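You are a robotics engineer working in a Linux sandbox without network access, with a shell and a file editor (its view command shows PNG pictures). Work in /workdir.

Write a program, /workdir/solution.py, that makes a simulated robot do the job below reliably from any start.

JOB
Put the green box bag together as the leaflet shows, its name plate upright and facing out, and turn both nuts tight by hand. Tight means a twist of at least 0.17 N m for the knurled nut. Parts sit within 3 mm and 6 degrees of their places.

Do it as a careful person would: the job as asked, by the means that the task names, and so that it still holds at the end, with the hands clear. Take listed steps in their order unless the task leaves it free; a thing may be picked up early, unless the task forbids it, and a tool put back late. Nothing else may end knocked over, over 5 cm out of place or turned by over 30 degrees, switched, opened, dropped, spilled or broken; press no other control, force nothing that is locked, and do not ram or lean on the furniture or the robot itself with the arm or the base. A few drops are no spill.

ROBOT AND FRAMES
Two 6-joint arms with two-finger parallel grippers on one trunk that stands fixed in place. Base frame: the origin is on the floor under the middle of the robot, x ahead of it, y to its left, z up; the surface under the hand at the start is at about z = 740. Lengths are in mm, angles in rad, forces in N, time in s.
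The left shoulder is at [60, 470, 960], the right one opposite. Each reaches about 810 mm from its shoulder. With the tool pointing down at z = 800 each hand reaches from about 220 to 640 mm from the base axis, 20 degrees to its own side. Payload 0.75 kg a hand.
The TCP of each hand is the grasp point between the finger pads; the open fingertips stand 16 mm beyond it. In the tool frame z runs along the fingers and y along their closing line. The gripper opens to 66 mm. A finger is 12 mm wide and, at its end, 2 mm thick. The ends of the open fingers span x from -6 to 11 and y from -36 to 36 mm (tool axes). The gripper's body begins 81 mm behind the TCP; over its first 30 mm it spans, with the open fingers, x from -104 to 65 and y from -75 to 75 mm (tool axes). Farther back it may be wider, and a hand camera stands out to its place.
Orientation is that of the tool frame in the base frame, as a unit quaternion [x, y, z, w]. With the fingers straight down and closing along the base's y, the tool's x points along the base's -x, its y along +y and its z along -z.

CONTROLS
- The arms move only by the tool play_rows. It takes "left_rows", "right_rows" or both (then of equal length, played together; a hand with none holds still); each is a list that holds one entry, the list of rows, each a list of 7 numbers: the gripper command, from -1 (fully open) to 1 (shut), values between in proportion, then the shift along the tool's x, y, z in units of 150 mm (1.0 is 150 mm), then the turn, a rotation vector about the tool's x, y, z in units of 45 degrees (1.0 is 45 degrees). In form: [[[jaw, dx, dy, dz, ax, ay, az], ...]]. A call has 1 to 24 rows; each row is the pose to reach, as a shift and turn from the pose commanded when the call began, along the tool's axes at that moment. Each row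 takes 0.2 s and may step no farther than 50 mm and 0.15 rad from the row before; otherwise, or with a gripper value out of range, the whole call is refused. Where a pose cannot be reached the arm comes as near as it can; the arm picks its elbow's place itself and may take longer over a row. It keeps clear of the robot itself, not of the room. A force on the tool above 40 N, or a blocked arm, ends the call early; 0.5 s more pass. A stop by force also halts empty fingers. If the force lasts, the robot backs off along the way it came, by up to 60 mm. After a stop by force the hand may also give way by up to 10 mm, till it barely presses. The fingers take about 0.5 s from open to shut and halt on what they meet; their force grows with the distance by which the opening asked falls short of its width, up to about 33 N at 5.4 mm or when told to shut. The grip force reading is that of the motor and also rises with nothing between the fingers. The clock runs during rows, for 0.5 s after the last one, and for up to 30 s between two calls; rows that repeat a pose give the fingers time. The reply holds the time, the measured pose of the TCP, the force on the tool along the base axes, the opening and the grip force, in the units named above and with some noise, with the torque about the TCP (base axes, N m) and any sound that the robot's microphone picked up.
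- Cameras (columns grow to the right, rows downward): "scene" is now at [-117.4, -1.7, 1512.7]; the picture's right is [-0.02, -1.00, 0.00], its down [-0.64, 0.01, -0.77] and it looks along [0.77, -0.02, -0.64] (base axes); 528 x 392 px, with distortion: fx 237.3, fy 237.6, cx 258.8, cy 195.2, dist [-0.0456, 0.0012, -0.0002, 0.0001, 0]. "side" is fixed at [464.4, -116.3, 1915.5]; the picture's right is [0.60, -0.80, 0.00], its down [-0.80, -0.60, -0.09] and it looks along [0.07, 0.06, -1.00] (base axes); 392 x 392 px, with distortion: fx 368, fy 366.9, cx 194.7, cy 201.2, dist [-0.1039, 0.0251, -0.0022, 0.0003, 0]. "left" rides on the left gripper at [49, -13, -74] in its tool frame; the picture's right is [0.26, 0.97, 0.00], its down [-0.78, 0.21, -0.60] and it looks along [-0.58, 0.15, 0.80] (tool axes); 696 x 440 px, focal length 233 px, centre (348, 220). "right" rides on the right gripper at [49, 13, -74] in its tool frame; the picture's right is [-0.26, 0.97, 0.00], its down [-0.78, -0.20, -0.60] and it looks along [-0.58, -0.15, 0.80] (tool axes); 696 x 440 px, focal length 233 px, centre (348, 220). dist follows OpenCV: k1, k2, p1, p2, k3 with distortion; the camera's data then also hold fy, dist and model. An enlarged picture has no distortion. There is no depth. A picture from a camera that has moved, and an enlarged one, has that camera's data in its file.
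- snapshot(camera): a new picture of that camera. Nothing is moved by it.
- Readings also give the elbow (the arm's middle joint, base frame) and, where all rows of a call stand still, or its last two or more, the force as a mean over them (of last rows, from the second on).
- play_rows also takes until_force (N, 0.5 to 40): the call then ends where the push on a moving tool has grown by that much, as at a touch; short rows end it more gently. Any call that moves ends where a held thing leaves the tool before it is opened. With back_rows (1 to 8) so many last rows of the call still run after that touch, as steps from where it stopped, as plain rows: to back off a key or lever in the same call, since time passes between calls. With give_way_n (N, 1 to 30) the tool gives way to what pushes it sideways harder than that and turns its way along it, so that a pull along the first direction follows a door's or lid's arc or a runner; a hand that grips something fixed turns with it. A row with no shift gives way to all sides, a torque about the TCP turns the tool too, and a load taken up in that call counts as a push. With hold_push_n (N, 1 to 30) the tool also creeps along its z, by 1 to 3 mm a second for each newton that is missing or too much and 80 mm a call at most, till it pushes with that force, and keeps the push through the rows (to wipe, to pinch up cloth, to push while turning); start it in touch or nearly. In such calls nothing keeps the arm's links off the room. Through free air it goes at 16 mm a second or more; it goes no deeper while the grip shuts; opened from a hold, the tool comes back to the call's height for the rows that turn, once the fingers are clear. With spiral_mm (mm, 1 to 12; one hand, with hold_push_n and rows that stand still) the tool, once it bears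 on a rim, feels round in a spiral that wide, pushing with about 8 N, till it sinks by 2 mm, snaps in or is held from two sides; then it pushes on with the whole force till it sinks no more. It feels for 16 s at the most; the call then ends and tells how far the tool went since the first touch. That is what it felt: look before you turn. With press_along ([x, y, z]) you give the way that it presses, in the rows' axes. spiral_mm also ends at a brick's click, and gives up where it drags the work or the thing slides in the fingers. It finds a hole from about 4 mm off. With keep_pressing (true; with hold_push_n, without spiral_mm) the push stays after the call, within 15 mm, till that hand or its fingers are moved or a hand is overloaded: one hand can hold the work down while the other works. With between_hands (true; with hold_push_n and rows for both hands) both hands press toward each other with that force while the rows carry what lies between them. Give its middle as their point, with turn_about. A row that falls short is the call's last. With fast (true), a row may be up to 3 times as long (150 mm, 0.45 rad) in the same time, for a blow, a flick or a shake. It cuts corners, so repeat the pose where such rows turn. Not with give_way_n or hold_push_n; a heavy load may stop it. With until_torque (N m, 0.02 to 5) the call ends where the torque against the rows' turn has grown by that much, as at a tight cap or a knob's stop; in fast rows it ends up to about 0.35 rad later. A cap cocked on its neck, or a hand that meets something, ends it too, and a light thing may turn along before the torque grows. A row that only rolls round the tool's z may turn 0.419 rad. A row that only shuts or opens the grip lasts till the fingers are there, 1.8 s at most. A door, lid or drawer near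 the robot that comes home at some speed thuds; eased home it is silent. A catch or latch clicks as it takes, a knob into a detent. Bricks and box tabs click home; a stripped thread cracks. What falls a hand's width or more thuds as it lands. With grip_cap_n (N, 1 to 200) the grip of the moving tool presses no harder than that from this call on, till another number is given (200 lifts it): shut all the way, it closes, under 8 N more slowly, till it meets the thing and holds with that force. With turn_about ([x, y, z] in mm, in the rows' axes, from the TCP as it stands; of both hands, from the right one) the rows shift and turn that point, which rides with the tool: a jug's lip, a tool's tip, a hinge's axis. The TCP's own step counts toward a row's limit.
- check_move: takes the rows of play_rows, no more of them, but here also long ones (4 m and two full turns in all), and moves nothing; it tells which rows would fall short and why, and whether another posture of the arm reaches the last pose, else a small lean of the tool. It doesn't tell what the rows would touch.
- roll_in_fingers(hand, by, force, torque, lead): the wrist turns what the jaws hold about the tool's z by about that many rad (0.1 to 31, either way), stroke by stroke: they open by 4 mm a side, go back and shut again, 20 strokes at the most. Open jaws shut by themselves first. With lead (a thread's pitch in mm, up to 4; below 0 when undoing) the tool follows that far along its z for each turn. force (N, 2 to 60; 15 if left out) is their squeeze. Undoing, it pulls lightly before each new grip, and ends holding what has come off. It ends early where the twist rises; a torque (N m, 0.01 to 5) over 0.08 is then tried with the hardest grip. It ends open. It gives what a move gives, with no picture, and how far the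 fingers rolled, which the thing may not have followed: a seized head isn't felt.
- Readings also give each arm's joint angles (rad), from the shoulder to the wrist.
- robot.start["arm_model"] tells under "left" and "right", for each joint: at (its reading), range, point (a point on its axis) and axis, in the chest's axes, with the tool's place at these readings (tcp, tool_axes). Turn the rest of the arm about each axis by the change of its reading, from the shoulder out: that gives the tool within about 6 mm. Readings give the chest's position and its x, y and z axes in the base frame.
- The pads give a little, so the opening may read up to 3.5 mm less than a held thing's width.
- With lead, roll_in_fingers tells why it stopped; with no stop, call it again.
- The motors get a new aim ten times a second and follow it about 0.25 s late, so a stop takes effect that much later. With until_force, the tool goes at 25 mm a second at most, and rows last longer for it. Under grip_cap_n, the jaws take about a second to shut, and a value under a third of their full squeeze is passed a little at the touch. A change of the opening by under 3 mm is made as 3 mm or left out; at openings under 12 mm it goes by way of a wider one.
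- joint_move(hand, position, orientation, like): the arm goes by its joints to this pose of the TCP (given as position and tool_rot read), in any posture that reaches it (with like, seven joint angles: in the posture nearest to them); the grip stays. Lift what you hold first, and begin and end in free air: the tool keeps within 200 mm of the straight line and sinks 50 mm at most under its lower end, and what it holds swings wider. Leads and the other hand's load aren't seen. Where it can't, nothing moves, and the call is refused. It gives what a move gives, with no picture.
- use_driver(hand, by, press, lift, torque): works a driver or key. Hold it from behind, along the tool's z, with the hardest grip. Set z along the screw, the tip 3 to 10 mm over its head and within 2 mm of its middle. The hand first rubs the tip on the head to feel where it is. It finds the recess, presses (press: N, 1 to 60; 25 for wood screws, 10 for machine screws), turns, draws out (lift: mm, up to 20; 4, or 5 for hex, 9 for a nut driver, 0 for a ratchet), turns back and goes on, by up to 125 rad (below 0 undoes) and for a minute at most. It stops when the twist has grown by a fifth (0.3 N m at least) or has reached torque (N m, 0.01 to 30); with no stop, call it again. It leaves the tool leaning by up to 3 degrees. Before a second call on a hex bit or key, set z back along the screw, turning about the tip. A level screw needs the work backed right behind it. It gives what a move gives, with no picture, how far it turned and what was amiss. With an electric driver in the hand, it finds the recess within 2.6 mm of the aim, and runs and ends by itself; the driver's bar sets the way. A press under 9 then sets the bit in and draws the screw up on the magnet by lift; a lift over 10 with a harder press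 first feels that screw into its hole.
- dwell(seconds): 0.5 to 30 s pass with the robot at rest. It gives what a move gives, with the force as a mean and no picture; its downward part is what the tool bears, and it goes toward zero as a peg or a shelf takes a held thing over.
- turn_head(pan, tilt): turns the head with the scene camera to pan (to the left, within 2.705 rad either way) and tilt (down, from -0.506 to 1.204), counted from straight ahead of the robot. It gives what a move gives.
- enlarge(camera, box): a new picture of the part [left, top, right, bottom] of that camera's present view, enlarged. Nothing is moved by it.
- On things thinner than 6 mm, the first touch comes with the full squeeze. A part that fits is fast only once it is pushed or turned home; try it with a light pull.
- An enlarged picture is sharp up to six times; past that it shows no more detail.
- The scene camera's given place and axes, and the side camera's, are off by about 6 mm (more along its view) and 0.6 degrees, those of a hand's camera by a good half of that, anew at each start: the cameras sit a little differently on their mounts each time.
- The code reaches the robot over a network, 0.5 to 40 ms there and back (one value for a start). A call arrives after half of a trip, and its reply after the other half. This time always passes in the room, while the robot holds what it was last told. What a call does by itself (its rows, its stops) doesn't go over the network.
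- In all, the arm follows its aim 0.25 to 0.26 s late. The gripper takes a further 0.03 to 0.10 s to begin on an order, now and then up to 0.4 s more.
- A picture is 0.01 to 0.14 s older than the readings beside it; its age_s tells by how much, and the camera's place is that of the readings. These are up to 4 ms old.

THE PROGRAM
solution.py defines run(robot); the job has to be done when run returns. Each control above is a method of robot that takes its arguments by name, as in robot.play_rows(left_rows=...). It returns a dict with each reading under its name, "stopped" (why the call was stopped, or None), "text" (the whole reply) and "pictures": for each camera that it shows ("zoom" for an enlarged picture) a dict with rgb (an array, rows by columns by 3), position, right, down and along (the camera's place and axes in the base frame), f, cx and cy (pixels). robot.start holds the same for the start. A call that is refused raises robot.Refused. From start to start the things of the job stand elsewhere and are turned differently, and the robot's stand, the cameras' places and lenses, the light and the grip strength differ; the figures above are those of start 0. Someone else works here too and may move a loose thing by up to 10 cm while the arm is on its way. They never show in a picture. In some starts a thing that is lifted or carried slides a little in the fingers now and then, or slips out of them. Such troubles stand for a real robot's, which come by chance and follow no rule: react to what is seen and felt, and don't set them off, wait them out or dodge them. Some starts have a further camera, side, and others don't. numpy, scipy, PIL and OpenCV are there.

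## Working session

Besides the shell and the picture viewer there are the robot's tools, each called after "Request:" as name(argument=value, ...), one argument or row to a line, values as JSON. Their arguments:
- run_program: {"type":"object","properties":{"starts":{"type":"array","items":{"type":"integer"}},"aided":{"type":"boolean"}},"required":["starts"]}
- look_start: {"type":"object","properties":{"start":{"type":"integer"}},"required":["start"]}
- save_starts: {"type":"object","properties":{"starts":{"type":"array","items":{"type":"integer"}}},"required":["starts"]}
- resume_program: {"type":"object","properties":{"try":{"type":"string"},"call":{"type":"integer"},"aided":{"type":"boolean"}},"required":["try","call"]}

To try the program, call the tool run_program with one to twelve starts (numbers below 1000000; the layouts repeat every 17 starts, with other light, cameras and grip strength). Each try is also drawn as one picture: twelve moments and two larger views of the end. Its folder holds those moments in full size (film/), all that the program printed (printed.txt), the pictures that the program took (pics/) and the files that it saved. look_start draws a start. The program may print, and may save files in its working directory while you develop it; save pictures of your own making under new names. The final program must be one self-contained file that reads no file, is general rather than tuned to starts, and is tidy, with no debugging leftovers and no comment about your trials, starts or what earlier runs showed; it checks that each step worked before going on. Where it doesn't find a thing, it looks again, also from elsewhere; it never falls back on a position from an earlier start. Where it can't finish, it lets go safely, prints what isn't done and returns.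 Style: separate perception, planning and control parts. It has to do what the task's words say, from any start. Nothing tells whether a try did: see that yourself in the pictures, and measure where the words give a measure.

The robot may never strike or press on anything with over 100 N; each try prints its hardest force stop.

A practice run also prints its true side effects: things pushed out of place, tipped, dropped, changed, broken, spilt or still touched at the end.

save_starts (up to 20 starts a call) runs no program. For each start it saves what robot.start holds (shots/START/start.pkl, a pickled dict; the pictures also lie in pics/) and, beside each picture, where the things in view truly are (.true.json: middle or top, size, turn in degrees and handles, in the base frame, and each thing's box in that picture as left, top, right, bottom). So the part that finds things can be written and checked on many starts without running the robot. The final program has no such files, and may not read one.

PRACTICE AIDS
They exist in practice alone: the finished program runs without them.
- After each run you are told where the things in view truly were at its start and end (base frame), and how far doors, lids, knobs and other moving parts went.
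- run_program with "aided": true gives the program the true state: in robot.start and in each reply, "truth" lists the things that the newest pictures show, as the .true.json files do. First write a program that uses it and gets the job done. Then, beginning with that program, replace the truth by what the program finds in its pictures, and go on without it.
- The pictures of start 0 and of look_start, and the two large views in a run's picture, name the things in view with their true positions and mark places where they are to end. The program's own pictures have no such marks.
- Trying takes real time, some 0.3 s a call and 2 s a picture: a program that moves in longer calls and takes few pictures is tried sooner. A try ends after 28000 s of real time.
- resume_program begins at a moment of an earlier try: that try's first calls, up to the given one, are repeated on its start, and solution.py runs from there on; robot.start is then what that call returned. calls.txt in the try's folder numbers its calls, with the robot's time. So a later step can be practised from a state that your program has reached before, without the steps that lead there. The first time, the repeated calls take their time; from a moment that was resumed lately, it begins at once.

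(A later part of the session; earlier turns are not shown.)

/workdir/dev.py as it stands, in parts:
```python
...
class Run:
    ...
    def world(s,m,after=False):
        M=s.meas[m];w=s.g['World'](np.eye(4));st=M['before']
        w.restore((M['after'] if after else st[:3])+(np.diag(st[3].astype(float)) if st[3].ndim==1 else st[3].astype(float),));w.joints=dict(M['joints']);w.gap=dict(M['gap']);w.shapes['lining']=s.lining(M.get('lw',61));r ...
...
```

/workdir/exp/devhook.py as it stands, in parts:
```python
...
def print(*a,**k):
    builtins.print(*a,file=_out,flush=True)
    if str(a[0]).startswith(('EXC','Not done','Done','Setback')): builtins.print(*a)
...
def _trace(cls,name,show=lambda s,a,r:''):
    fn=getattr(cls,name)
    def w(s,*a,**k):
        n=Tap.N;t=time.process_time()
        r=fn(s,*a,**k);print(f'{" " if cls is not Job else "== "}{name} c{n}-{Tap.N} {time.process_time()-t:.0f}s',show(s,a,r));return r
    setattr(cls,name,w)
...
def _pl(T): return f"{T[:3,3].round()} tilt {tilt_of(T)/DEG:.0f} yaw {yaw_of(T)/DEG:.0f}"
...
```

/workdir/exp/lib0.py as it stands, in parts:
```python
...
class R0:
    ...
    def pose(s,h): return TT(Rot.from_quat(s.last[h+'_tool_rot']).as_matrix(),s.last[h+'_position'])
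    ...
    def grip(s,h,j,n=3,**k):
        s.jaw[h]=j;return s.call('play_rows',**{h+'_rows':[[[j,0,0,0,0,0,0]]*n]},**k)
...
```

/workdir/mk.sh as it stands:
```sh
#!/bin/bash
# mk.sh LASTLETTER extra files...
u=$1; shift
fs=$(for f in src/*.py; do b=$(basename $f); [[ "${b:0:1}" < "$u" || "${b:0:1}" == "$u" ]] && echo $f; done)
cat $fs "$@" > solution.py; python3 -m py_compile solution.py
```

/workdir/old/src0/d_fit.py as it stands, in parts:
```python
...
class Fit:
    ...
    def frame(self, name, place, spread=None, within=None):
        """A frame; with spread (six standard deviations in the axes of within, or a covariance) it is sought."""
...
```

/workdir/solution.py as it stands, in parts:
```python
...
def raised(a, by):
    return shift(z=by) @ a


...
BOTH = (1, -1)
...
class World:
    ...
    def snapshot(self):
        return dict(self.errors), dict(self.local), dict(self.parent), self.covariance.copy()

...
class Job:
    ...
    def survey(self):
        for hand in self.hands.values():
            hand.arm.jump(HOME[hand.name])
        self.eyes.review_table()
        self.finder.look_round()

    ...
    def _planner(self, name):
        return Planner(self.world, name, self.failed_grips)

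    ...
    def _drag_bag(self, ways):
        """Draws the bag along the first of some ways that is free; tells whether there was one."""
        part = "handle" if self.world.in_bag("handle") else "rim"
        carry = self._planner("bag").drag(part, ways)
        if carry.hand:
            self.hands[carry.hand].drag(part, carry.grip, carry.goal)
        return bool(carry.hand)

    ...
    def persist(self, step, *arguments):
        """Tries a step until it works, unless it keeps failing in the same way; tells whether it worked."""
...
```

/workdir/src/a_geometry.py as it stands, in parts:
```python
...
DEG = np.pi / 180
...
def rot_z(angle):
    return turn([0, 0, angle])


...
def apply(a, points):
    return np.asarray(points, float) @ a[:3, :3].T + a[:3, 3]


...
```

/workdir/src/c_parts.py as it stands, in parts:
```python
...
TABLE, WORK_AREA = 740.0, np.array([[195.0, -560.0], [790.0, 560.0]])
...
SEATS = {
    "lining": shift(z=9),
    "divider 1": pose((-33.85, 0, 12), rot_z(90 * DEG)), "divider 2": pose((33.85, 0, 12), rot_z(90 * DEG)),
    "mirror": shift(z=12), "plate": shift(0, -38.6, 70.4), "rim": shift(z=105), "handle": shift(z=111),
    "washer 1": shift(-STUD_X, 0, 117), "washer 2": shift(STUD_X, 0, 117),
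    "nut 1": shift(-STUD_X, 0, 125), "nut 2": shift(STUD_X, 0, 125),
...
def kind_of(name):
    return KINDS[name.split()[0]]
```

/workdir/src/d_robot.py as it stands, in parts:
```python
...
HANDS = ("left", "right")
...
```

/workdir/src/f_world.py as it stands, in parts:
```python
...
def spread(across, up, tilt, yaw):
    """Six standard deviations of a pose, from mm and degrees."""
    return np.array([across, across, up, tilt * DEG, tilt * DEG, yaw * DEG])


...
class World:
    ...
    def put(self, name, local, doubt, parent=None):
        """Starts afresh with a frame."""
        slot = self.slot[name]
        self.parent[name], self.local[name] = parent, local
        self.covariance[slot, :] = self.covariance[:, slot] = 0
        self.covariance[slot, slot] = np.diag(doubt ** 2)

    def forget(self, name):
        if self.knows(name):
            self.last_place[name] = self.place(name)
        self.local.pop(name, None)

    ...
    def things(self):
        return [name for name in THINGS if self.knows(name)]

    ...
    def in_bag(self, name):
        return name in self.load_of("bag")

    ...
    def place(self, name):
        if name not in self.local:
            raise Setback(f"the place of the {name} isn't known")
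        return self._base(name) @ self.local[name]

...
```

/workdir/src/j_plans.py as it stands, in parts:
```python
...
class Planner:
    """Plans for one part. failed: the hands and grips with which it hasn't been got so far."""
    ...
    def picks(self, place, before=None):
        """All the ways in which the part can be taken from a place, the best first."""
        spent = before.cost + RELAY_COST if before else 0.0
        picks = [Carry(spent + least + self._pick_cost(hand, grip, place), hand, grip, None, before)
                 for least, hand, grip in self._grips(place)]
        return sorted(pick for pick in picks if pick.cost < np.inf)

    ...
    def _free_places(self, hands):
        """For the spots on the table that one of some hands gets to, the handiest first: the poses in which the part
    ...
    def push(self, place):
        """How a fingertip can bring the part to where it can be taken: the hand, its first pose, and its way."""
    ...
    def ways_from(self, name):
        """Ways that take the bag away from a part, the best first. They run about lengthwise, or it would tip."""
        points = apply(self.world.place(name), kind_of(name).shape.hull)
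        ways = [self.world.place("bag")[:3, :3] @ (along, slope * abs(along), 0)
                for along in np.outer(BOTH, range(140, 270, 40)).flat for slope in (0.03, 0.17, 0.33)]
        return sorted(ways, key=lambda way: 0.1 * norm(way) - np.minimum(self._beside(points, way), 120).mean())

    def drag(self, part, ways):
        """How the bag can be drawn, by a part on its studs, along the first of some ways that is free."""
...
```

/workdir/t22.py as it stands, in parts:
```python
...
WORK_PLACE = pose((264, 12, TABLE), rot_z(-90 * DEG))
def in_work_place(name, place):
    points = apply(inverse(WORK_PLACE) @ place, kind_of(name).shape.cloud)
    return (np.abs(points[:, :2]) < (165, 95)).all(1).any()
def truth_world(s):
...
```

```bash
cd /workdir && cat > t62.py <<'EOF'
from t22 import *
rng=np.random.default_rng(int(sys.argv[1]));order=list(SEATS)
for s in range(int(sys.argv[2]),17,2):
    n=('handle','washer 1','nut 2')[s%3];kind=kind_of(n)
    w=truth_world(s);w.local['bag']=WORK_PLACE
    for m in w.things():
        if kind_of(m).is_round and in_work_place(m,w.place(m)):
            P=Planner(w,m);pl=next(P._free_places(HANDS))[0];w.put(m,pl,spread(1,1,1,1))
    for m in order[:order.index(n)]: w.put(m,SEATS[m],spread(1,1,1,1),'bag')
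    if n=='handle':
        w.local['bag']=pose((278,-1,TABLE),rot_z(-90*DEG));r=kind.rests[1];pl=pose((203,2,TABLE),rot_z(-90*DEG))@pose(-apply(r,kind.shape.middle)*[1,1,0])@r
    else: pl=pose((rng.uniform(195,214),rng.uniform(-100,100),TABLE))
    w.put(n,pl,spread(1,1,1,1));t=time.time();P=Planner(w,n)
    out=f"{s} {n} {pl[:2,3].round()} picks {len(P.picks(pl))} push {P.push(pl)[0]} {time.time()-t:.0f}s"
    t=time.time();B=Planner(w,'bag');top='handle' if w.in_bag('handle') else 'rim';c=B.drag(top,B.ways_from(n))
    out+=f" drag {time.time()-t:.0f}s "+(f"{c.hand} lean {c.grip.lean/DEG:.0f} {c.grip.pinch.frame[:3,3]} {c.goal.round()}" if c.hand else 'NONE')
    if c.hand:
        w.local['bag']=pose(c.goal)@w.local['bag'];P=Planner(w,n);pk=P.picks(pl)
        out+=f" -> picks {len(pk)}"+('' if pk else f" push {P.push(pl)[::2]}")
        w.forget(n);b=Planner(w,'bag').drag(top,[(WORK_PLACE-w.place('bag'))[:3,3]]);out+=f" back {b.hand}"
    print(out,flush=True)
EOF
(timeout 400 python3 t62.py 1 0 > /tmp/a.txt 2>&1 &) ; timeout 400 python3 t62.py 2 1; sleep 8; cat /tmp/a.txt
```

```text
1 washer 1 [200. -40.] picks 0 push None 2s drag 3s left lean 0 [ 0.  0. 67.] [  5. 180.   0.] -> picks 42 back left
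3 handle [239.   2.] picks 0 push None 7s drag 2s NONE
5 nut 2 [210. -82.] picks 0 push None 2s drag 2s left lean 0 [ 0.  0. 67.] [  4. 140.   0.] -> picks 78 back left
7 washer 1 [206.  46.] picks 0 push None 1s drag 2s left lean 0 [ 0.  0. 67.] [  8. 260.   0.] -> picks 46 back left
9 handle [239.   2.] picks 0 push None 7s drag 2s left lean 0 [  0.  -34.5   5.5] [ 46. 140.   0.] -> picks 0 push ('right', array([85.,  0.,  0.])) back left
11 nut 2 [199. -89.] picks 0 push None 3s drag 2s left lean 0 [ 0.  0. 67.] [  4. 140.   0.] -> picks 55 back left
13 washer 1 [200.  31.] picks 0 push None 2s drag 2s right lean 0 [ 0.  0. 67.] [   7. -220.    0.] -> picks 45 back right
15 handle [239.   2.] picks 0 push None 6s drag 2s right lean 0 [  0.  -34.5   5.5] [  59. -180.    0.] -> picks 0 push ('left', array([ 24.37, -43.66,  -0.  ])) back right
0 handle [239.   2.] picks 0 push None 7s drag 2s right lean 0 [  0.  -34.5   5.5] [   8. -260.    0.] -> picks 0 push ('left', array([ 24.37, -43.66,  -0.  ])) back right
2 nut 2 [205.  90.] picks 0 push None 2s drag 2s right lean 0 [ 0.  0. 67.] [   5. -180.    0.] -> picks 71 back right
4 washer 1 [198.  90.] picks 0 push None 2s drag 2s right lean 0 [ 0.  0. 67.] [   5. -180.    0.] -> picks 28 back right
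6 handle [239.   2.] picks 0 push None 6s drag 2s right lean 0 [  0.  -34.5   5.5] [   8. -260.    0.] -> picks 0 push ('left', array([ 24.37, -43.66,  -0.  ])) back right
8 nut 2 [201. -15.] picks 0 push None 1s drag 2s left lean 0 [ 0.  0. 67.] [  7. 220.   0.] -> picks 88 back left
10 washer 1 [211. -18.] picks 0 push None 2s drag 2s right lean 0 [ 0.  0. 67.] [   8. -260.    0.] -> picks 59 back right
```

```bash
cd /workdir && cat > exp/gaplab.py <<'EOF'

_trace(Hand,'drag',lambda s,a,r:f"{s.name} {a[0]} {a[2].round()} bag {_pl(s.world.place('bag'))}")
def _run(robot):
    robot.start=dict(robot.start,pictures={c:robot.snapshot(camera=c)['pictures'][c] for c in HANDS})
    job=Job(robot);w=job.world;names=list(SEATS)
    for n in names[:6]: w.put(n,SEATS[n],spread(.7,.7,.7,.5),'bag')
    job.eyes.unread.clear();w.upset.add('handle');w.last_place['handle']=raised(WORK_PLACE,140)
    job.survey()
    for n in names[6:8]:
        if not job.persist(job.fit,n): print('Not done:',n);return
    P=job._planner('bag');print('DRAG2',job._drag_bag([np.array([40,s*180.,0]) for s in BOTH]+[np.array([5,s*140.,0]) for s in BOTH]))
    print('Done' if job.persist(job.fit,names[8]) else 'Not done')
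EOF
./mk.sh m exp/devhook.py exp/gaplab.py
```

```text
(no output)
```

Request:
resume_program(
  try="062_start705",
  call=571,
)

```text
start 705: the program ran to its end; ended at 3269 s after 948 calls; force stops 0; side effects: none; picture: runs/067_start705/film.png
truly, at the start (base frame, mm): bag lining middle [666.0, 189.0, 788.0], turned 89.0 degrees; divider middle [475.0, 242.0, 791.0], turned -90.0 degrees; divider middle [475.0, 174.0, 791.0], turned -90.0 degrees; mirror panel middle [475.0, 102.0, 790.0], turned -90.0 degrees; name plate middle [475.0, 34.0, 762.0], turned -90.0 degrees; bag rim middle [468.0, -419.0, 757.0], turned -64.0 degrees; bag handle middle [610.0, -420.0, 776.0], turned 89.0 degrees; leather washer middle [379.0, -188.0, 744.0], turned -98.0 degrees; leather washer middle [231.0, -283.0, 744.0], turned -81.0 degrees; knurled nut middle [421.0, 9.0, 751.0], turned 5.0 degrees; knurled nut middle [353.0, 19.0, 751.0], turned -105.0 degrees; box bag middle [466.0, -150.0, 807.0], turned -90.0 degrees; panel holder middle [475.0, 140.0, 752.0], turned -90.0 degrees; rim rest middle [468.0, -419.0, 747.0], turned -64.0 degrees
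truly, at the end (base frame, mm): bag lining middle [278.0, -1.0, 797.0], turned 90.0 degrees; divider middle [278.0, 33.0, 798.0], turned 0.0 degrees; divider middle [278.0, -36.0, 798.0], turned 0.0 degrees; mirror panel middle [278.0, -2.0, 797.0], turned -89.0 degrees; name plate middle [240.0, -3.0, 826.0], turned -90.0 degrees; bag rim middle [279.0, -1.0, 848.0], turned -90.0 degrees; bag handle middle [204.0, 2.0, 750.0], turned 90.0 degrees; leather washer middle [379.0, -188.0, 744.0], turned -98.0 degrees; leather washer middle [231.0, -283.0, 744.0], turned -81.0 degrees; knurled nut middle [420.0, 10.0, 751.0], turned 4.0 degrees; knurled nut middle [419.0, 309.0, 751.0], turned -135.0 degrees
Setback: the left hand doesn't see the rim
Setback: the left hand doesn't see the rim
Setback: the bag isn't found
Setback: the bag isn't found
Setback: the bag isn't found
Setback: the bag isn't found
Setback: the bag isn't found
Setback: the bag isn't found
Not done: handle
```

```bash
cd /workdir && grep -v "^   m\|^ settle\|_sinks_to" runs/067_start705/log.txt | cut -c1-190 | head -90
```

```text
 review_table c6-17 5s  unknown ['holder', 'handle', 'leaflet']
== survey c4-39 9s () t=732 clock 1112.7 
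 review_table c39-42 1s ho26 re39 wa100 wa100 nu88 nu90 unknown ['handle', 'leaflet']
 height_in_bag c42-43 0s handle None
 likely_spots c56-56 3s handle near [264.  12. 880.] [[191.0, 4.0, 764.0], [161.0, -72.0, 774.0], [130.0, -27.0, 791.0]]
 identify c71-71 4s handle False  unread set() m1.88 e0.78 t95 | m1.74 e0.67 t94 | m1.65 e0.58 t95
 identify c82-82 3s handle False  unread set() m1.66 e0.63 t95 | m1.56 e0.57 t98 | m1.54 e0.55 t83
 identify c94-94 3s handle True [227.   4. 758.] tilt 92 yaw -89 unread set() m1.90 e0.88 t92 | m1.90 e0.88 t92 | m1.89 e0.87 t92
 push c94-94 6s handle None None 
Setback: the left hand doesn't see the rim
 review_table c103-109 3s ho19 re36 ha37 wa100 wa100 nu87 nu91 unknown ['holder']
 push c109-109 6s handle None None 
Setback: the left hand doesn't see the rim
 review_table c118-127 5s re36 ha36 wa100 wa100 nu87 nu91 le58 unknown ['bag', 'holder', 'lining', 'divider 1', 'divider 2', 'mirror', 'plate', 'rim']
 likely_spots c173-173 2s bag near [269.  -0. 740.] [[269.0, -2.0, 815.0], [212.0, -7.0, 781.0], [304.0, 16.0, 782.0]]
 identify c188-188 5s bag False  unread set() m1.58 e0.43 t9 | m1.53 e0.39 t12 | m1.46 e0.34 t12
 identify c200-200 6s bag False  unread set() m1.46 e0.35 t12 | m1.28 e0.24 t0 | m1.25 e0.33 t22
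 identify c212-212 5s bag False  unread set() m1.54 e0.41 t12 | m1.50 e0.38 t10 | m1.49 e0.38 t0
 identify c216-216 7s bag False  unread set() m1.50 e0.34 t12 | m1.43 e0.41 t3 | m1.39 e0.40 t3
 identify c220-220 6s bag False  unread set() m1.40 e0.30 t6 | m1.39 e0.39 t6 | m1.34 e0.27 t0
 identify c224-224 7s bag False  unread set() m1.56 e0.40 t0 | m1.50 e0.35 t11 | m1.47 e0.33 t0
 likely_spots c255-255 5s bag near [269.  -0. 740.] [[265.0, 7.0, 813.0]]
 identify c268-268 5s bag False  unread set() m1.59 e0.43 t9 | m1.43 e0.32 t11 | m1.32 e0.25 t0
 identify c272-272 8s bag False  unread set() m1.53 e0.36 t12 | m1.52 e0.36 t11 | m1.51 e0.35 t0
Setback: the bag isn't found
 review_table c274-279 3s ho22 re37 ha50 wa100 wa100 nu88 nu89 le61 unknown ['bag', 'lining', 'divider 1', 'divider 2', 'mirror', 'plate', 'rim']
 likely_spots c321-321 2s bag near [269.  -0. 740.] [[268.0, -2.0, 812.0], [211.0, -4.0, 781.0]]
 identify c335-335 6s bag False  unread set() m1.53 e0.39 t11 | m1.47 e0.35 t12 | m1.38 e0.28 t0
 identify c347-347 5s bag False  unread set() m1.57 e0.44 t10 | m1.47 e0.36 t12 | m1.25 e0.21 t0
 identify c351-351 7s bag False  unread set() m1.56 e0.38 t11 | m1.51 e0.35 t12 | m1.40 e0.32 t0
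 identify c355-355 6s bag False  unread set() m1.42 e0.31 t9 | m1.37 e0.28 t5 | m1.35 e0.26 t0
 likely_spots c383-383 5s bag near [269.  -0. 740.] [[267.0, -0.0, 823.0]]
 identify c396-396 5s bag False  unread set() m1.58 e0.43 t13 | m1.58 e0.43 t11 | m1.48 e0.43 t8
 identify c400-400 7s bag False  unread set() m1.58 e0.40 t12 | m1.53 e0.40 t7 | m1.45 e0.31 t1
Setback: the bag isn't found
 review_table c402-407 3s ho25 re36 ha50 wa100 wa100 nu87 nu90 le62 unknown ['bag', 'lining', 'divider 1', 'divider 2', 'mirror', 'plate', 'rim']
 likely_spots c449-449 1s bag near [269.  -0. 740.] [[259.0, -0.0, 811.0], [301.0, 7.0, 780.0], [258.0, 58.0, 815.0]]
 identify c464-464 5s bag False  unread set() m1.52 e0.40 t9 | m1.51 e0.38 t13 | m1.46 e0.34 t13
 identify c476-476 5s bag False  unread set() m1.55 e0.42 t10 | m1.52 e0.40 t0 | m1.44 e0.34 t12
 identify c488-488 4s bag False  unread set() m1.58 e0.45 t10 | m1.49 e0.37 t13 | m1.34 e0.41 t11
 identify c492-492 6s bag False  unread set() m1.51 e0.35 t12 | m1.48 e0.33 t13 | m1.40 e0.28 t0
 identify c496-496 6s bag False  unread set() m1.52 e0.38 t2 | m1.51 e0.36 t11 | m1.47 e0.32 t0
 identify c500-500 6s bag False  unread set() m1.58 e0.42 t12 | m1.40 e0.30 t0 | m1.36 e0.33 t18
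 likely_spots c526-526 5s bag near [269.  -0. 740.] [[258.0, 3.0, 814.0]]
 identify c539-539 5s bag False  unread set() m1.58 e0.43 t12 | m1.46 e0.34 t12 | m1.32 e0.39 t7
 identify c543-543 7s bag False  unread set() m1.53 e0.36 t12 | m1.49 e0.37 t4 | m1.49 e0.33 t12
Setback: the bag isn't found
 review_table c545-550 3s ho26 re37 ha51 wa100 wa100 nu85 nu90 le61 unknown ['bag', 'lining', 'divider 1', 'divider 2', 'mirror', 'plate', 'rim']
 likely_spots c592-592 2s bag near [269.  -0. 740.] [[255.0, -0.0, 809.0], [300.0, 4.0, 781.0]]
 identify c606-606 5s bag False  unread set() m1.46 e0.34 t13 | m1.44 e0.33 t13 | m1.43 e0.32 t0
 identify c618-618 6s bag False  unread set() m1.51 e0.40 t0 | m1.49 e0.37 t10 | m1.42 e0.33 t1
 identify c622-622 7s bag False  unread set() m1.55 e0.38 t12 | m1.52 e0.42 t3 | m1.47 e0.32 t13
 identify c626-626 7s bag False  unread set() m1.52 e0.37 t0 | m1.49 e0.35 t11 | m1.45 e0.32 t2
 likely_spots c657-657 5s bag near [269.  -0. 740.] [[266.0, 7.0, 813.0]]
 identify c670-670 6s bag False  unread set() m1.52 e0.38 t12 | m1.47 e0.34 t11 | m1.41 e0.40 t3
 identify c674-674 7s bag False  unread set() m1.51 e0.35 t9 | m1.49 e0.33 t0 | m1.41 e0.39 t3
Setback: the bag isn't found
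 review_table c676-681 4s ho27 re38 ha49 wa100 wa100 nu88 nu90 le61 unknown ['bag', 'lining', 'divider 1', 'divider 2', 'mirror', 'plate', 'rim']
 likely_spots c723-723 2s bag near [269.  -0. 740.] [[266.0, -0.0, 814.0], [219.0, -8.0, 787.0]]
 identify c737-737 5s bag False  unread set() m1.56 e0.41 t12 | m1.46 e0.34 t12 | m1.38 e0.29 t0
 identify c749-749 5s bag False  unread set() m1.50 e0.40 t5 | m1.43 e0.34 t0 | m1.41 e0.31 t5
 identify c753-753 8s bag False  unread set() m1.60 e0.41 t6 | m1.53 e0.36 t13 | m1.48 e0.41 t3
 identify c757-757 7s bag False  unread set() m1.51 e0.38 t5 | m1.46 e0.33 t0 | m1.45 e0.33 t1
 likely_spots c785-785 5s bag near [269.  -0. 740.] [[262.0, -0.0, 810.0]]
 identify c798-798 5s bag False  unread set() m1.51 e0.38 t11 | m1.49 e0.37 t9 | m1.29 e0.24 t0
 identify c802-802 7s bag False  unread set() m1.54 e0.37 t11 | m1.38 e0.27 t3 | m1.37 e0.26 t0
Setback: the bag isn't found
 review_table c804-809 3s ho28 re38 ha50 wa100 wa100 nu88 nu91 le60 unknown ['bag', 'lining', 'divider 1', 'divider 2', 'mirror', 'plate', 'rim']
 likely_spots c849-849 2s bag near [269.  -0. 740.] [[263.0, -1.0, 813.0], [303.0, 7.0, 780.0], [216.0, -3.0, 782.0]]
 identify c864-864 5s bag False  unread set() m1.55 e0.40 t12 | m1.53 e0.43 t2 | m1.29 e0.24 t0
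 identify c876-876 6s bag False  unread set() m1.58 e0.45 t6 | m1.44 e0.34 t11 | m1.41 e0.32 t0
 identify c888-888 7s bag False  unread set() m1.50 e0.37 t12 | m1.48 e0.37 t5 | m1.43 e0.43 t4
 identify c892-892 8s bag False  unread set() m1.53 e0.36 t10 | m1.51 e0.39 t2 | m1.37 e0.26 t0
 identify c896-896 8s bag False  unread set() m1.49 e0.34 t9 | m1.45 e0.33 t5 | m1.43 e0.31 t0
 identify c900-900 8s bag False  unread set() m1.56 e0.40 t6 | m1.46 e0.39 t5 | m1.44 e0.31 t0
 likely_spots c931-931 6s bag near [269.  -0. 740.] [[267.0, 3.0, 818.0]]
 identify c944-944 6s bag False  unread set() m1.58 e0.42 t8 | m1.49 e0.37 t12 | m1.47 e0.35 t12
 identify c948-948 7s bag False  unread set() m1.40 e0.38 t6 | m1.39 e0.27 t11 | m1.37 e0.26 t0
Setback: the bag isn't found
Not done: handle
```

```bash
cd /workdir; ls; ls old; ls runs | tail -20; cat mk.sh; wc -l src/*; tail -60 runs/067_start705/log.txt
```

```text
__pycache__
ba.py
bagcams.pkl
calls.py
dev.py
e1.py
e10.py
e11.py
e12.py
e13.py
e14.py
e2.py
e3.py
e4.py
e5.py
e6.py
e7.py
e8.py
e9.py
ed.py
exp
k0.py
log.sh
mk.sh
mont.py
old
pics
res.py
runs
shots
solution.py
src
start0
t1.py
t10.py
t11.py
t12.py
t13.py
t14.py
t15.py
t16.py
t17.py
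t18.py
t19.py
t2.py
t20.py
t21.py
t22.py
t23.py
t24.py
t25.py
t26.py
t27.py
t28.py
t29.py
t3.py
t30.py
t31.py
t32.py
t33.py
t34.py
t35.py
t36.py
t37.py
t38.py
t39.py
t4.py
t40.py
t41.py
t42.py
t43.py
t44.py
t45.py
t46.py
t47.py
t48.py
t49.py
t5.py
t50.py
t51.py
t52.py
t53.py
t54.py
t55.py
t56.py
t57.py
t58.py
t59.py
t6.py
t60.py
t61.py
t62.py
t7.py
t8.py
t9.py
v.py
d_fit.py
f_arm.py
solution_final_a.py
solution_final_b.py
solution_final_c.py
solution_final_d.py
solution_final_e.py
src0
src_021
src_029
src_031
src_041
src_051
src_053
src_056
src_058
src_061
061_start614
061_start615
061_start616
062_start700
062_start701
062_start702
062_start703
062_start704
062_start705
062_start706
062_start707
062_start708
062_start709
062_start710
062_start711
063_start711
064_start711
065_start707
066_start707
067_start705
#!/bin/bash
# mk.sh LASTLETTER extra files...
u=$1; shift
fs=$(for f in src/*.py; do b=$(basename $f); [[ "${b:0:1}" < "$u" || "${b:0:1}" == "$u" ]] && echo $f; done)
cat $fs "$@" > solution.py; python3 -m py_compile solution.py
   120 src/a_geometry.py
   178 src/b_shapes.py
   265 src/c_parts.py
   105 src/d_robot.py
   151 src/e_edges.py
   268 src/f_world.py
   362 src/g_search.py
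   253 src/h_eyes.py
   149 src/i_planning.py
   411 src/j_plans.py
   240 src/k_control.py
   452 src/l_hands.py
   361 src/m_job.py
  3315 total
   m554 c831 right f1397 bag 0.07 0.0 0.0 0.0 0.0 0.0 0.0
   m555 c833 right f233 right 0.99 0.0 0.0 -0.0 -0.0 0.0 -0.0
   m556 c833 right f233 washer 1 0.90 0.0 -0.1 0.0 -0.0 -0.0 -0.0
   m557 c833 right f233 washer 2 0.95 0.2 -0.2 -0.0 -0.0 -0.0 0.0
 likely_spots c849-849 2s bag near [269.  -0. 740.] [[263.0, -1.0, 813.0], [303.0, 7.0, 780.0], [216.0, -3.0, 782.0]]
 identify c864-864 5s bag False  unread set() m1.55 e0.40 t12 | m1.53 e0.43 t2 | m1.29 e0.24 t0
 identify c876-876 6s bag False  unread set() m1.58 e0.45 t6 | m1.44 e0.34 t11 | m1.41 e0.32 t0
 identify c888-888 7s bag False  unread set() m1.50 e0.37 t12 | m1.48 e0.37 t5 | m1.43 e0.43 t4
 identify c892-892 8s bag False  unread set() m1.53 e0.36 t10 | m1.51 e0.39 t2 | m1.37 e0.26 t0
 identify c896-896 8s bag False  unread set() m1.49 e0.34 t9 | m1.45 e0.33 t5 | m1.43 e0.31 t0
 identify c900-900 8s bag False  unread set() m1.56 e0.40 t6 | m1.46 e0.39 t5 | m1.44 e0.31 t0
   m558 c904 left f233 left 0.97 0.0 -0.0 -0.0 -0.0 0.0 -0.0
   m559 c904 left f233 handle 0.59 0.1 -0.1 -0.2 0.0 -0.0 -0.0
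   m560 c904 left f233 washer 2 0.64 -0.1 -0.0 0.1 -0.0 -0.0 -0.0
   m561 c905 left f516 bag 0.03 0.0 0.0 0.0 0.0 0.0 0.0
   m562 c905 left f516 bag 0.03 0.0 0.0 0.0 0.0 0.0 0.0
   m563 c905 left f516 bag 0.22 0.0 0.0 0.0 0.0 0.0 0.0
   m564 c906 left f482 bag 0.03 0.0 0.0 0.0 0.0 0.0 0.0
   m565 c906 left f482 bag 0.02 0.0 0.0 0.0 0.0 0.0 0.0
   m566 c906 left f482 bag 0.21 0.0 0.0 0.0 0.0 0.0 0.0
   m567 c907 left f578 bag 0.02 0.0 0.0 0.0 0.0 0.0 0.0
   m568 c907 left f578 bag 0.02 0.0 0.0 0.0 0.0 0.0 0.0
   m569 c907 left f578 bag 0.04 0.0 0.0 0.0 0.0 0.0 0.0
   m570 c909 left f233 left 0.95 0.0 0.0 0.0 0.0 0.0 0.0
   m571 c911 left f233 left 0.97 0.0 -0.0 -0.0 -0.0 0.0 -0.0
   m572 c912 left f916 bag 0.27 0.0 0.0 0.0 0.0 0.0 0.0
   m573 c912 left f916 bag 0.27 0.0 0.0 0.0 0.0 0.0 0.0
   m574 c912 left f916 bag 0.25 0.0 0.0 0.0 0.0 0.0 0.0
   m575 c914 left f1323 bag 0.11 0.0 0.0 0.0 0.0 0.0 0.0
   m576 c914 left f1323 bag 0.13 0.0 0.0 0.0 0.0 0.0 0.0
   m577 c914 left f1323 bag 0.13 0.0 0.0 0.0 0.0 0.0 0.0
   m578 c919 right f233 right 0.99 -0.0 0.0 0.0 -0.0 0.0 -0.0
   m579 c919 right f233 handle 0.66 -0.1 0.0 -0.2 0.1 0.0 0.0
   m580 c919 right f233 washer 1 0.92 0.1 0.1 0.0 0.0 -0.0 0.0
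   m581 c920 right f734 bag 0.29 0.0 0.0 0.0 0.0 0.0 0.0
   m582 c920 right f734 bag 0.28 0.0 0.0 0.0 0.0 0.0 0.0
   m583 c920 right f734 bag 0.22 0.0 0.0 0.0 0.0 0.0 0.0
   m584 c921 right f757 bag 0.30 0.0 0.0 0.0 0.0 0.0 0.0
   m585 c921 right f757 bag 0.29 0.0 0.0 0.0 0.0 0.0 0.0
   m586 c921 right f757 bag 0.29 0.0 0.0 0.0 0.0 0.0 0.0
   m587 c923 right f233 right 0.87 0.0 -0.0 -0.0 -0.0 0.0 -0.0
   m588 c923 right f233 handle 0.66 -0.2 -0.2 -0.5 0.1 -0.0 -0.0
   m589 c923 right f233 washer 1 0.88 -0.0 0.2 0.1 0.0 -0.0 0.0
   m590 c924 right f1388 bag 0.06 0.0 0.0 0.0 0.0 0.0 0.0
   m591 c924 right f1388 bag 0.06 0.0 0.0 0.0 0.0 0.0 0.0
   m592 c924 right f1388 bag 0.06 0.0 0.0 0.0 0.0 0.0 0.0
   m593 c925 right f1373 bag 0.11 0.0 0.0 0.0 0.0 0.0 0.0
   m594 c925 right f1373 bag 0.11 0.0 0.0 0.0 0.0 0.0 0.0
   m595 c925 right f1373 bag 0.19 0.0 0.0 0.0 0.0 0.0 0.0
   m596 c926 right f1397 bag 0.07 0.0 0.0 0.0 0.0 0.0 0.0
   m597 c926 right f1397 bag 0.07 0.0 0.0 0.0 0.0 0.0 0.0
   m598 c926 right f1397 bag 0.10 0.0 0.0 0.0 0.0 0.0 0.0
   m599 c928 right f233 right 0.99 0.0 0.0 -0.0 -0.0 0.0 0.0
   m600 c928 right f233 washer 1 0.91 0.0 -0.4 0.1 -0.1 0.0 -0.0
   m601 c928 right f233 washer 2 0.98 -0.1 0.0 0.0 0.0 0.0 -0.0
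 likely_spots c931-931 6s bag near [269.  -0. 740.] [[267.0, 3.0, 818.0]]
 identify c944-944 6s bag False  unread set() m1.58 e0.42 t8 | m1.49 e0.37 t12 | m1.47 e0.35 t12
 identify c948-948 7s bag False  unread set() m1.40 e0.38 t6 | m1.39 e0.27 t11 | m1.37 e0.26 t0
Setback: the bag isn't found
Not done: handle
```

```bash
cd /workdir; cp old/solution_final_e.py solution.py; cat src/m_job.py
```

```text
# =============================================================================
# The job: finding things
# =============================================================================

VIEWS = (((300, 230, 1040), -35), ((420, 300, 1020), -85), ((330, 90, 1020), 10))


class Finder:
    """Looks for things with all the cameras."""

    def __init__(self, world, eyes, hands):
        self.world, self.eyes, self.hands = world, eyes, hands

    def look_round(self, wanted=None):
        """Looks at the table from above with each free hand, until a wanted thing is found; returns the pictures."""
        pictures = []
        for hand in (hand for hand in self.hands.values() if not hand.part):
            side = SIDE[hand.name]
            for place, yaw in VIEWS:
                if not (wanted and self.world.knows(wanted)):
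                    hand.arm.travel(pose(np.multiply(place, (1, side, 1)), pointing_down(side * yaw * DEG, 10 * DEG)))
                    pictures.append(self.eyes.look_about(hand.name))
            hand.park()
        return pictures

    def _add_view(self, pictures, point, radius, height):
        """Adds a hand camera's picture of what lies round a point, from a side that the pictures don't have yet."""
        sights = []
        for picture in pictures:
            with self.world.as_in(picture):
                sights.append(unit(self.world.place(picture.camera)[:3, 3] - point))
        hand, tool = viewing_pose(self.world, point, radius, height, sights)
        if hand:
            self.hands[hand].arm.travel(tool)
            room = np.vstack([circle(*point[:2], z, radius) for z in (TABLE, point[2] + 20)])
            pictures.append(self.eyes.picture(hand, room))
            self.hands[hand].park()

    def _overviews(self, name):
        """Pictures of where a part may have fallen, and then of the whole table."""
        near = np.r_[np.clip(apply(self.world.last_place[name], kind_of(name).shape.middle)[:2], *WORK_AREA), TABLE]
        pictures = [self.eyes.picture("scene", circle(*near, 170), 0)]
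        for _ in range(2):
            self._add_view(pictures, near, 140, 210)
        yield pictures
        yield self.eyes.table_pictures() + self.look_round()

    def _search(self, name):
        """Takes close looks at the spots where a part seems to be, until it is made out."""
        shape = kind_of(name).shape
        radius = norm(shape.high - shape.low) / 2
        for overview in self._overviews(name):
            spots = self.eyes.likely_spots(name, overview)
            close = [[self.eyes.picture("scene", circle(*spot, radius), 15)] for spot in spots]
            for count, least in ((3, 0.78), (4, 0.7)):
                for spot, pictures in zip(spots, close):
                    for _ in range(count - len(pictures)):
                        self._add_view(pictures, spot, radius + 12, 55 + 1.3 * radius)
                    if self.eyes.identify(name, pictures, least):
                        return

    def height_in_bag(self, name):
        """How far above its seat a part is; None if it isn't there. The lining shows well only from close by."""
        seated = apply(self.world.place("bag") @ SEATS[name], kind_of(name).shape.cloud)
        pictures = [self.eyes.picture("scene", np.vstack([self.eyes.outline(["bag"]), seated]), 12)]
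        if name == "lining":
            self._add_view(pictures, apply(self.world.place("bag"), BAG_TOP * UP), 100, 110)
        return self.eyes.height_in_bag(name, pictures[-1])

    def _note_if_seated(self, name):
        """A part that is found over its seat may be part of the way in."""
        world = self.world
        offs = [inverse(seat_of(world, name) @ turned) @ world.place(name) for turned in ways_round(name)]
        off = min(offs, key=lambda one: abs(yaw_of(one)))
        engaged = fit_of(name).entry - off[2, 3] > (1 if name in NUTS else 5)
        if engaged and norm(off[:2, 3]) < 3 and max(tilt_of(off), abs(yaw_of(off)) / 3) < 6 * DEG:
            world.put(name, raised(SEATS[name], max(off[2, 3], 0)), spread(0.7, 1.5, 0.7, 0.5), "bag")

    def find(self, name):
        """Makes sure that a thing's place is known. A part that has fallen may have dropped into its seat."""
        world = self.world
        if world.knows(name):
            return
        has_seat = name in SEATS and all(host == "bag" or world.in_bag(host) for host in fit_of(name).hosts)
        if name not in world.upset:
            self.look_round(name)
        elif has_seat and self.height_in_bag(name) is not None:
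            world.upset.remove(name)
        if not world.knows(name):
            self._search(name)
            if not world.knows(name):
                raise Setback(f"the {name} isn't found")
            if has_seat:
                self._note_if_seated(name)


# =============================================================================
# The job: its steps
# =============================================================================

ATTEMPTS, SAME_SETBACKS = 16, 6


class Job:
    def __init__(self, robot):
        self.world = World(np.eye(4))
        self.link = Link(robot, self.world)
        self.link.call("turn_head", pan=0.0, tilt=0.8)
        scene = self.link.call("snapshot", camera="scene")["pictures"]["scene"]
        self.eyes = Eyes(self.link, self.world, dict(robot.start["pictures"], scene=scene))
        self.world.put("scene camera", self.eyes.whole["scene"].given, spread(6, 6, 0.6, 0.6))
        self.hands = {name: Hand(self.link, self.world, self.eyes, name) for name in HANDS}
        self.finder = Finder(self.world, self.eyes, self.hands)
        self.failed_grips, self.insertions = [], 0

    def survey(self):
        for hand in self.hands.values():
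            hand.arm.jump(HOME[hand.name])
        self.eyes.review_table()
        self.finder.look_round()

    def locate(self, name):
        """Brings the table up to date, and makes sure of the bag and of one part. Of two loose twins, the one on the
        left is the first."""
        world, twin = self.world, name.replace("1", "2")
        if not (self._holder_of(name) and world.knows("bag")):
            self.eyes.review_table()
        self.finder.find("bag")
        self.finder.find(name)
        if name != twin and all(world.knows(one) and world.parent[one] is None for one in (name, twin)):
            if world.place(name)[1, 3] < world.place(twin)[1, 3]:
                world.swap(name, twin)

    # --- moving things --------------------------------------------------------------------------------------

    def _holder_of(self, name):
        return next((hand for hand in self.hands.values() if hand.part == name), None)

    def _planner(self, name):
        return Planner(self.world, name, self.failed_grips)

    def _picks(self, planner):
        """The ways to have a part in hand: as it is held, or as it can be taken."""
        hand = self._holder_of(planner.name)
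        if not hand:
            return planner.picks(self.world.place(planner.name))
        hand.grip = hand.present_grip()
        return [Carry(0.0, hand.name, hand.grip)]

    def _take(self, name, carry):
        if not carry.hand:
            raise Setback(f"no way is found to move the {name}")
        hand = self.hands[carry.hand]
        if not hand.part:
            self.failed_grips.append((carry.hand, carry.grip))
            hand.take(name, carry.grip)
            self.failed_grips, self.insertions = [], 0
        return hand

    def _move(self, name, carry):
        hand = self._take(name, carry)
        hand.set_down(carry.goal)
        hand.park()

    def _drag_bag(self, ways):
        """Draws the bag along the first of some ways that is free; tells whether there was one."""
        part = "handle" if self.world.in_bag("handle") else "rim"
        carry = self._planner("bag").drag(part, ways)
        if carry.hand:
            self.hands[carry.hand].drag(part, carry.grip, carry.goal)
        return bool(carry.hand)

    def _work_free(self, planner):
        """For a part that no hand can take where it lies: shifts it with a fingertip, or else takes the bag away."""
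        world, name = self.world, planner.name
        hand, tool, way = planner.push(world.place(name))
        if hand:
            return self.hands[hand].push(name, tool, way)
        hemmed_in = in_work_place(name, world.place(name)) and not self._bag_is_to_move()
        if hemmed_in and world.place(name)[2, 3] < TABLE + 40:
            mover = self._planner("bag")
            if world.in_bag("rim"):
                self._drag_bag(mover.ways_from(name))
            else:
                self._move("bag", mover.anywhere(self._picks(mover)))
        world.lose(name)
        raise Setback(f"no hand gets at the {name}")

    def _put_aside(self, name):
        """Moves a part to a free place; if it can be, to one from which it gets to its seat."""
        planner, saved = self._planner(name), self.world.snapshot()
        picks = self._picks(planner)
        if not picks:
            return self._work_free(planner)
        if self._bag_is_to_move():
            self.world.put("bag", WORK_PLACE, np.zeros(6))
        carry = planner.relay(picks)
        self.world.restore(saved)
        self._move(name, carry if carry.hand else planner.anywhere(picks))

    def _bag_is_to_move(self):
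        """Once the rim is on, the bag can only be drawn about lengthwise."""
        off = step_between(self.world.place("bag"), WORK_PLACE)
        if self.world.in_bag("rim"):
            return abs(off[1]) > max(70, 1.5 * abs(off[0]))
        return norm(off[:3]) > 35 or norm(off[3:]) > 12 * DEG

    def bring_bag(self):
        """Clears the work place, and sets the bag there."""
        world = self.world
        for _ in range(len(THINGS)):
            held = next((hand.part for hand in self.hands.values() if hand.part), None)
            for name in {held or "bag", *world.upset}:
                self.locate(name)
            if not held and not self._bag_is_to_move():
                return
            in_the_way = [name for name in world.things()
                          if name in SEATS and not world.in_bag(name) and in_work_place(name, world.place(name))]
            name = held or (*in_the_way, "bag")[0]
            if name != "bag":
                self._put_aside(name)
            elif not world.in_bag("rim"):
                planner = self._planner(name)
                picks = self._picks(planner)
                carry = planner.to_place(picks, WORK_PLACE)
                self._move(name, carry if carry.hand or not held else planner.anywhere(picks))
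            elif not self._drag_bag([(WORK_PLACE - world.place(name))[:3, 3]]):
                return
        raise Setback("the bag doesn't get to the work place")

    def _seating(self, hand):
        """How the part that a hand holds can go to its seat, as it lies in the fingers now."""
        planner, (slid, swung), planned = self._planner(hand.part), hand.slip(), hand.grip
        carry = planner.seating(hand.name, hand.present_grip())
        if not carry.hand and slid < 6 and swung < 4 * DEG:
            carry = planner.seating(hand.name, planned)
        return carry if hand.holds(planned) and self.insertions < 3 else Carry()

    def bring_in(self, name):
        """Takes a part and puts it in, if need be by way of other places on the table."""
        for _ in range(6):
            hand = self._holder_of(name)
            if not hand:
                carry = self._planner(name).to_seat(self.world.place(name))
                hand = self._take(name, carry) if carry.hand else None
            carry = self._seating(hand) if hand else Carry()
            if carry.hand:
                hand.grip, self.insertions = carry.grip, self.insertions + 1
                (ThreadStart if name in NUTS else Insertion)(hand, carry.goal).run()
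                return hand
            self._put_aside(name)
            self.locate(name)
        raise Setback(f"the {name} can't be taken in a way that gets it to its place")

    def clear_hands(self):
        for hand in self.hands.values():
            hand.back_off()

    # --- the steps ------------------------------------------------------------------------------------------

    def check_seated(self, name, hand):
        """Makes sure that a part is down in its seat, and presses it there if it sticks."""
        world = self.world
        for presses in range(3):
            if presses:
                hand.press_on(name, 12.0)
                hand.withdraw(name)
            hand.park()
            height = self.finder.height_in_bag(name)
            if height is None:
                world.lose(name)
                raise Setback(f"the {name} isn't seen in its place")
            if min(norm(step_between(SEATS[name] @ way, world.local[name])[3:]) for way in ways_round(name)) > 45 * DEG:
                break
            if height < 2.8:
                return
        world.attach(name, None)
        raise Setback(f"the {name} doesn't sit as it should")

    def _nearer_hand(self, name):
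        return self.hands["left" if seat_of(self.world, name)[1, 3] > 0 else "right"]

    def _check_under(self, nut):
        """The parts that a nut goes on lie loose, and may have been jolted off since they were put on."""
        world, washer = self.world, nut.replace("nut", "washer")
        for name in ("handle", washer):
            if world.in_bag(name) and self.finder.height_in_bag(name) is None:
                world.lose(name)
        self.finder.find("handle")
        if not world.in_bag("handle"):
            raise Setback("the handle has come off its studs")
        if not world.in_bag(washer):
            self.fit(washer)

    def fit(self, name):
        if name in NUTS and not (self._holder_of(name) or self.world.in_bag(name)):
            self.finder.find("bag")
            self._check_under(name)
        self.locate(name)
        if self._bag_is_to_move():
            self.bring_bag()
        hand = self._nearer_hand(name) if self.world.in_bag(name) else self.bring_in(name)
        if name in NUTS:
            NutTurning(hand, name).run_down()
            hand.park()
        else:
            self.check_seated(name, hand)

    def tighten(self, nut):
        """One hand turns the nut, while the other keeps the bag from turning along."""
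        self.locate(nut)
        if not self.world.in_bag(nut):
            self.fit(nut)
        hand = self._nearer_hand(nut)
        helper, turning = self.hands[other(hand.name)], NutTurning(hand, nut)
        turning.come()
        helper.steady_bag(nut)
        turning.tighten()
        helper.arm.open_to(WIDEST)
        helper.withdraw("handle")
        self.clear_hands()

    def let_go(self):
        """Leaves nothing in the hands."""
        for hand in self.hands.values():
            if hand.part:
                planner = self._planner(hand.part)
                self._move(hand.part, planner.anywhere(self._picks(planner)))

    def persist(self, step, *arguments):
        """Tries a step until it works, unless it keeps failing in the same way; tells whether it worked."""
        setbacks = []
        while len(setbacks) < ATTEMPTS and not any(setbacks.count(one) == SAME_SETBACKS for one in setbacks):
            try:
                if setbacks:
                    self.clear_hands()
                step(*arguments)
                return True
            except (Setback, ArithmeticError, LookupError, ValueError) as setback:
                print(f"Setback: {setback}")
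                setbacks.append(str(setback))
        return False

    def run(self):
        steps = [("look over the table", self.survey), ("bring the bag within reach", self.bring_bag),
                 *((f"fit the {name}", self.fit, name) for name in SEATS),
                 *((f"tighten the {nut}", self.tighten, nut) for nut in NUTS)]
        while steps and self.persist(*steps[0][1:]):
            del steps[0]
        if steps:
            self.persist(self.let_go)
            self.persist(self.clear_hands)
            print("Not done: " + ", ".join(step[0] for step in steps))
        else:
            print("Done: the bag is put together, and both nuts are tight")


def run(robot):
    Job(robot).run()
```

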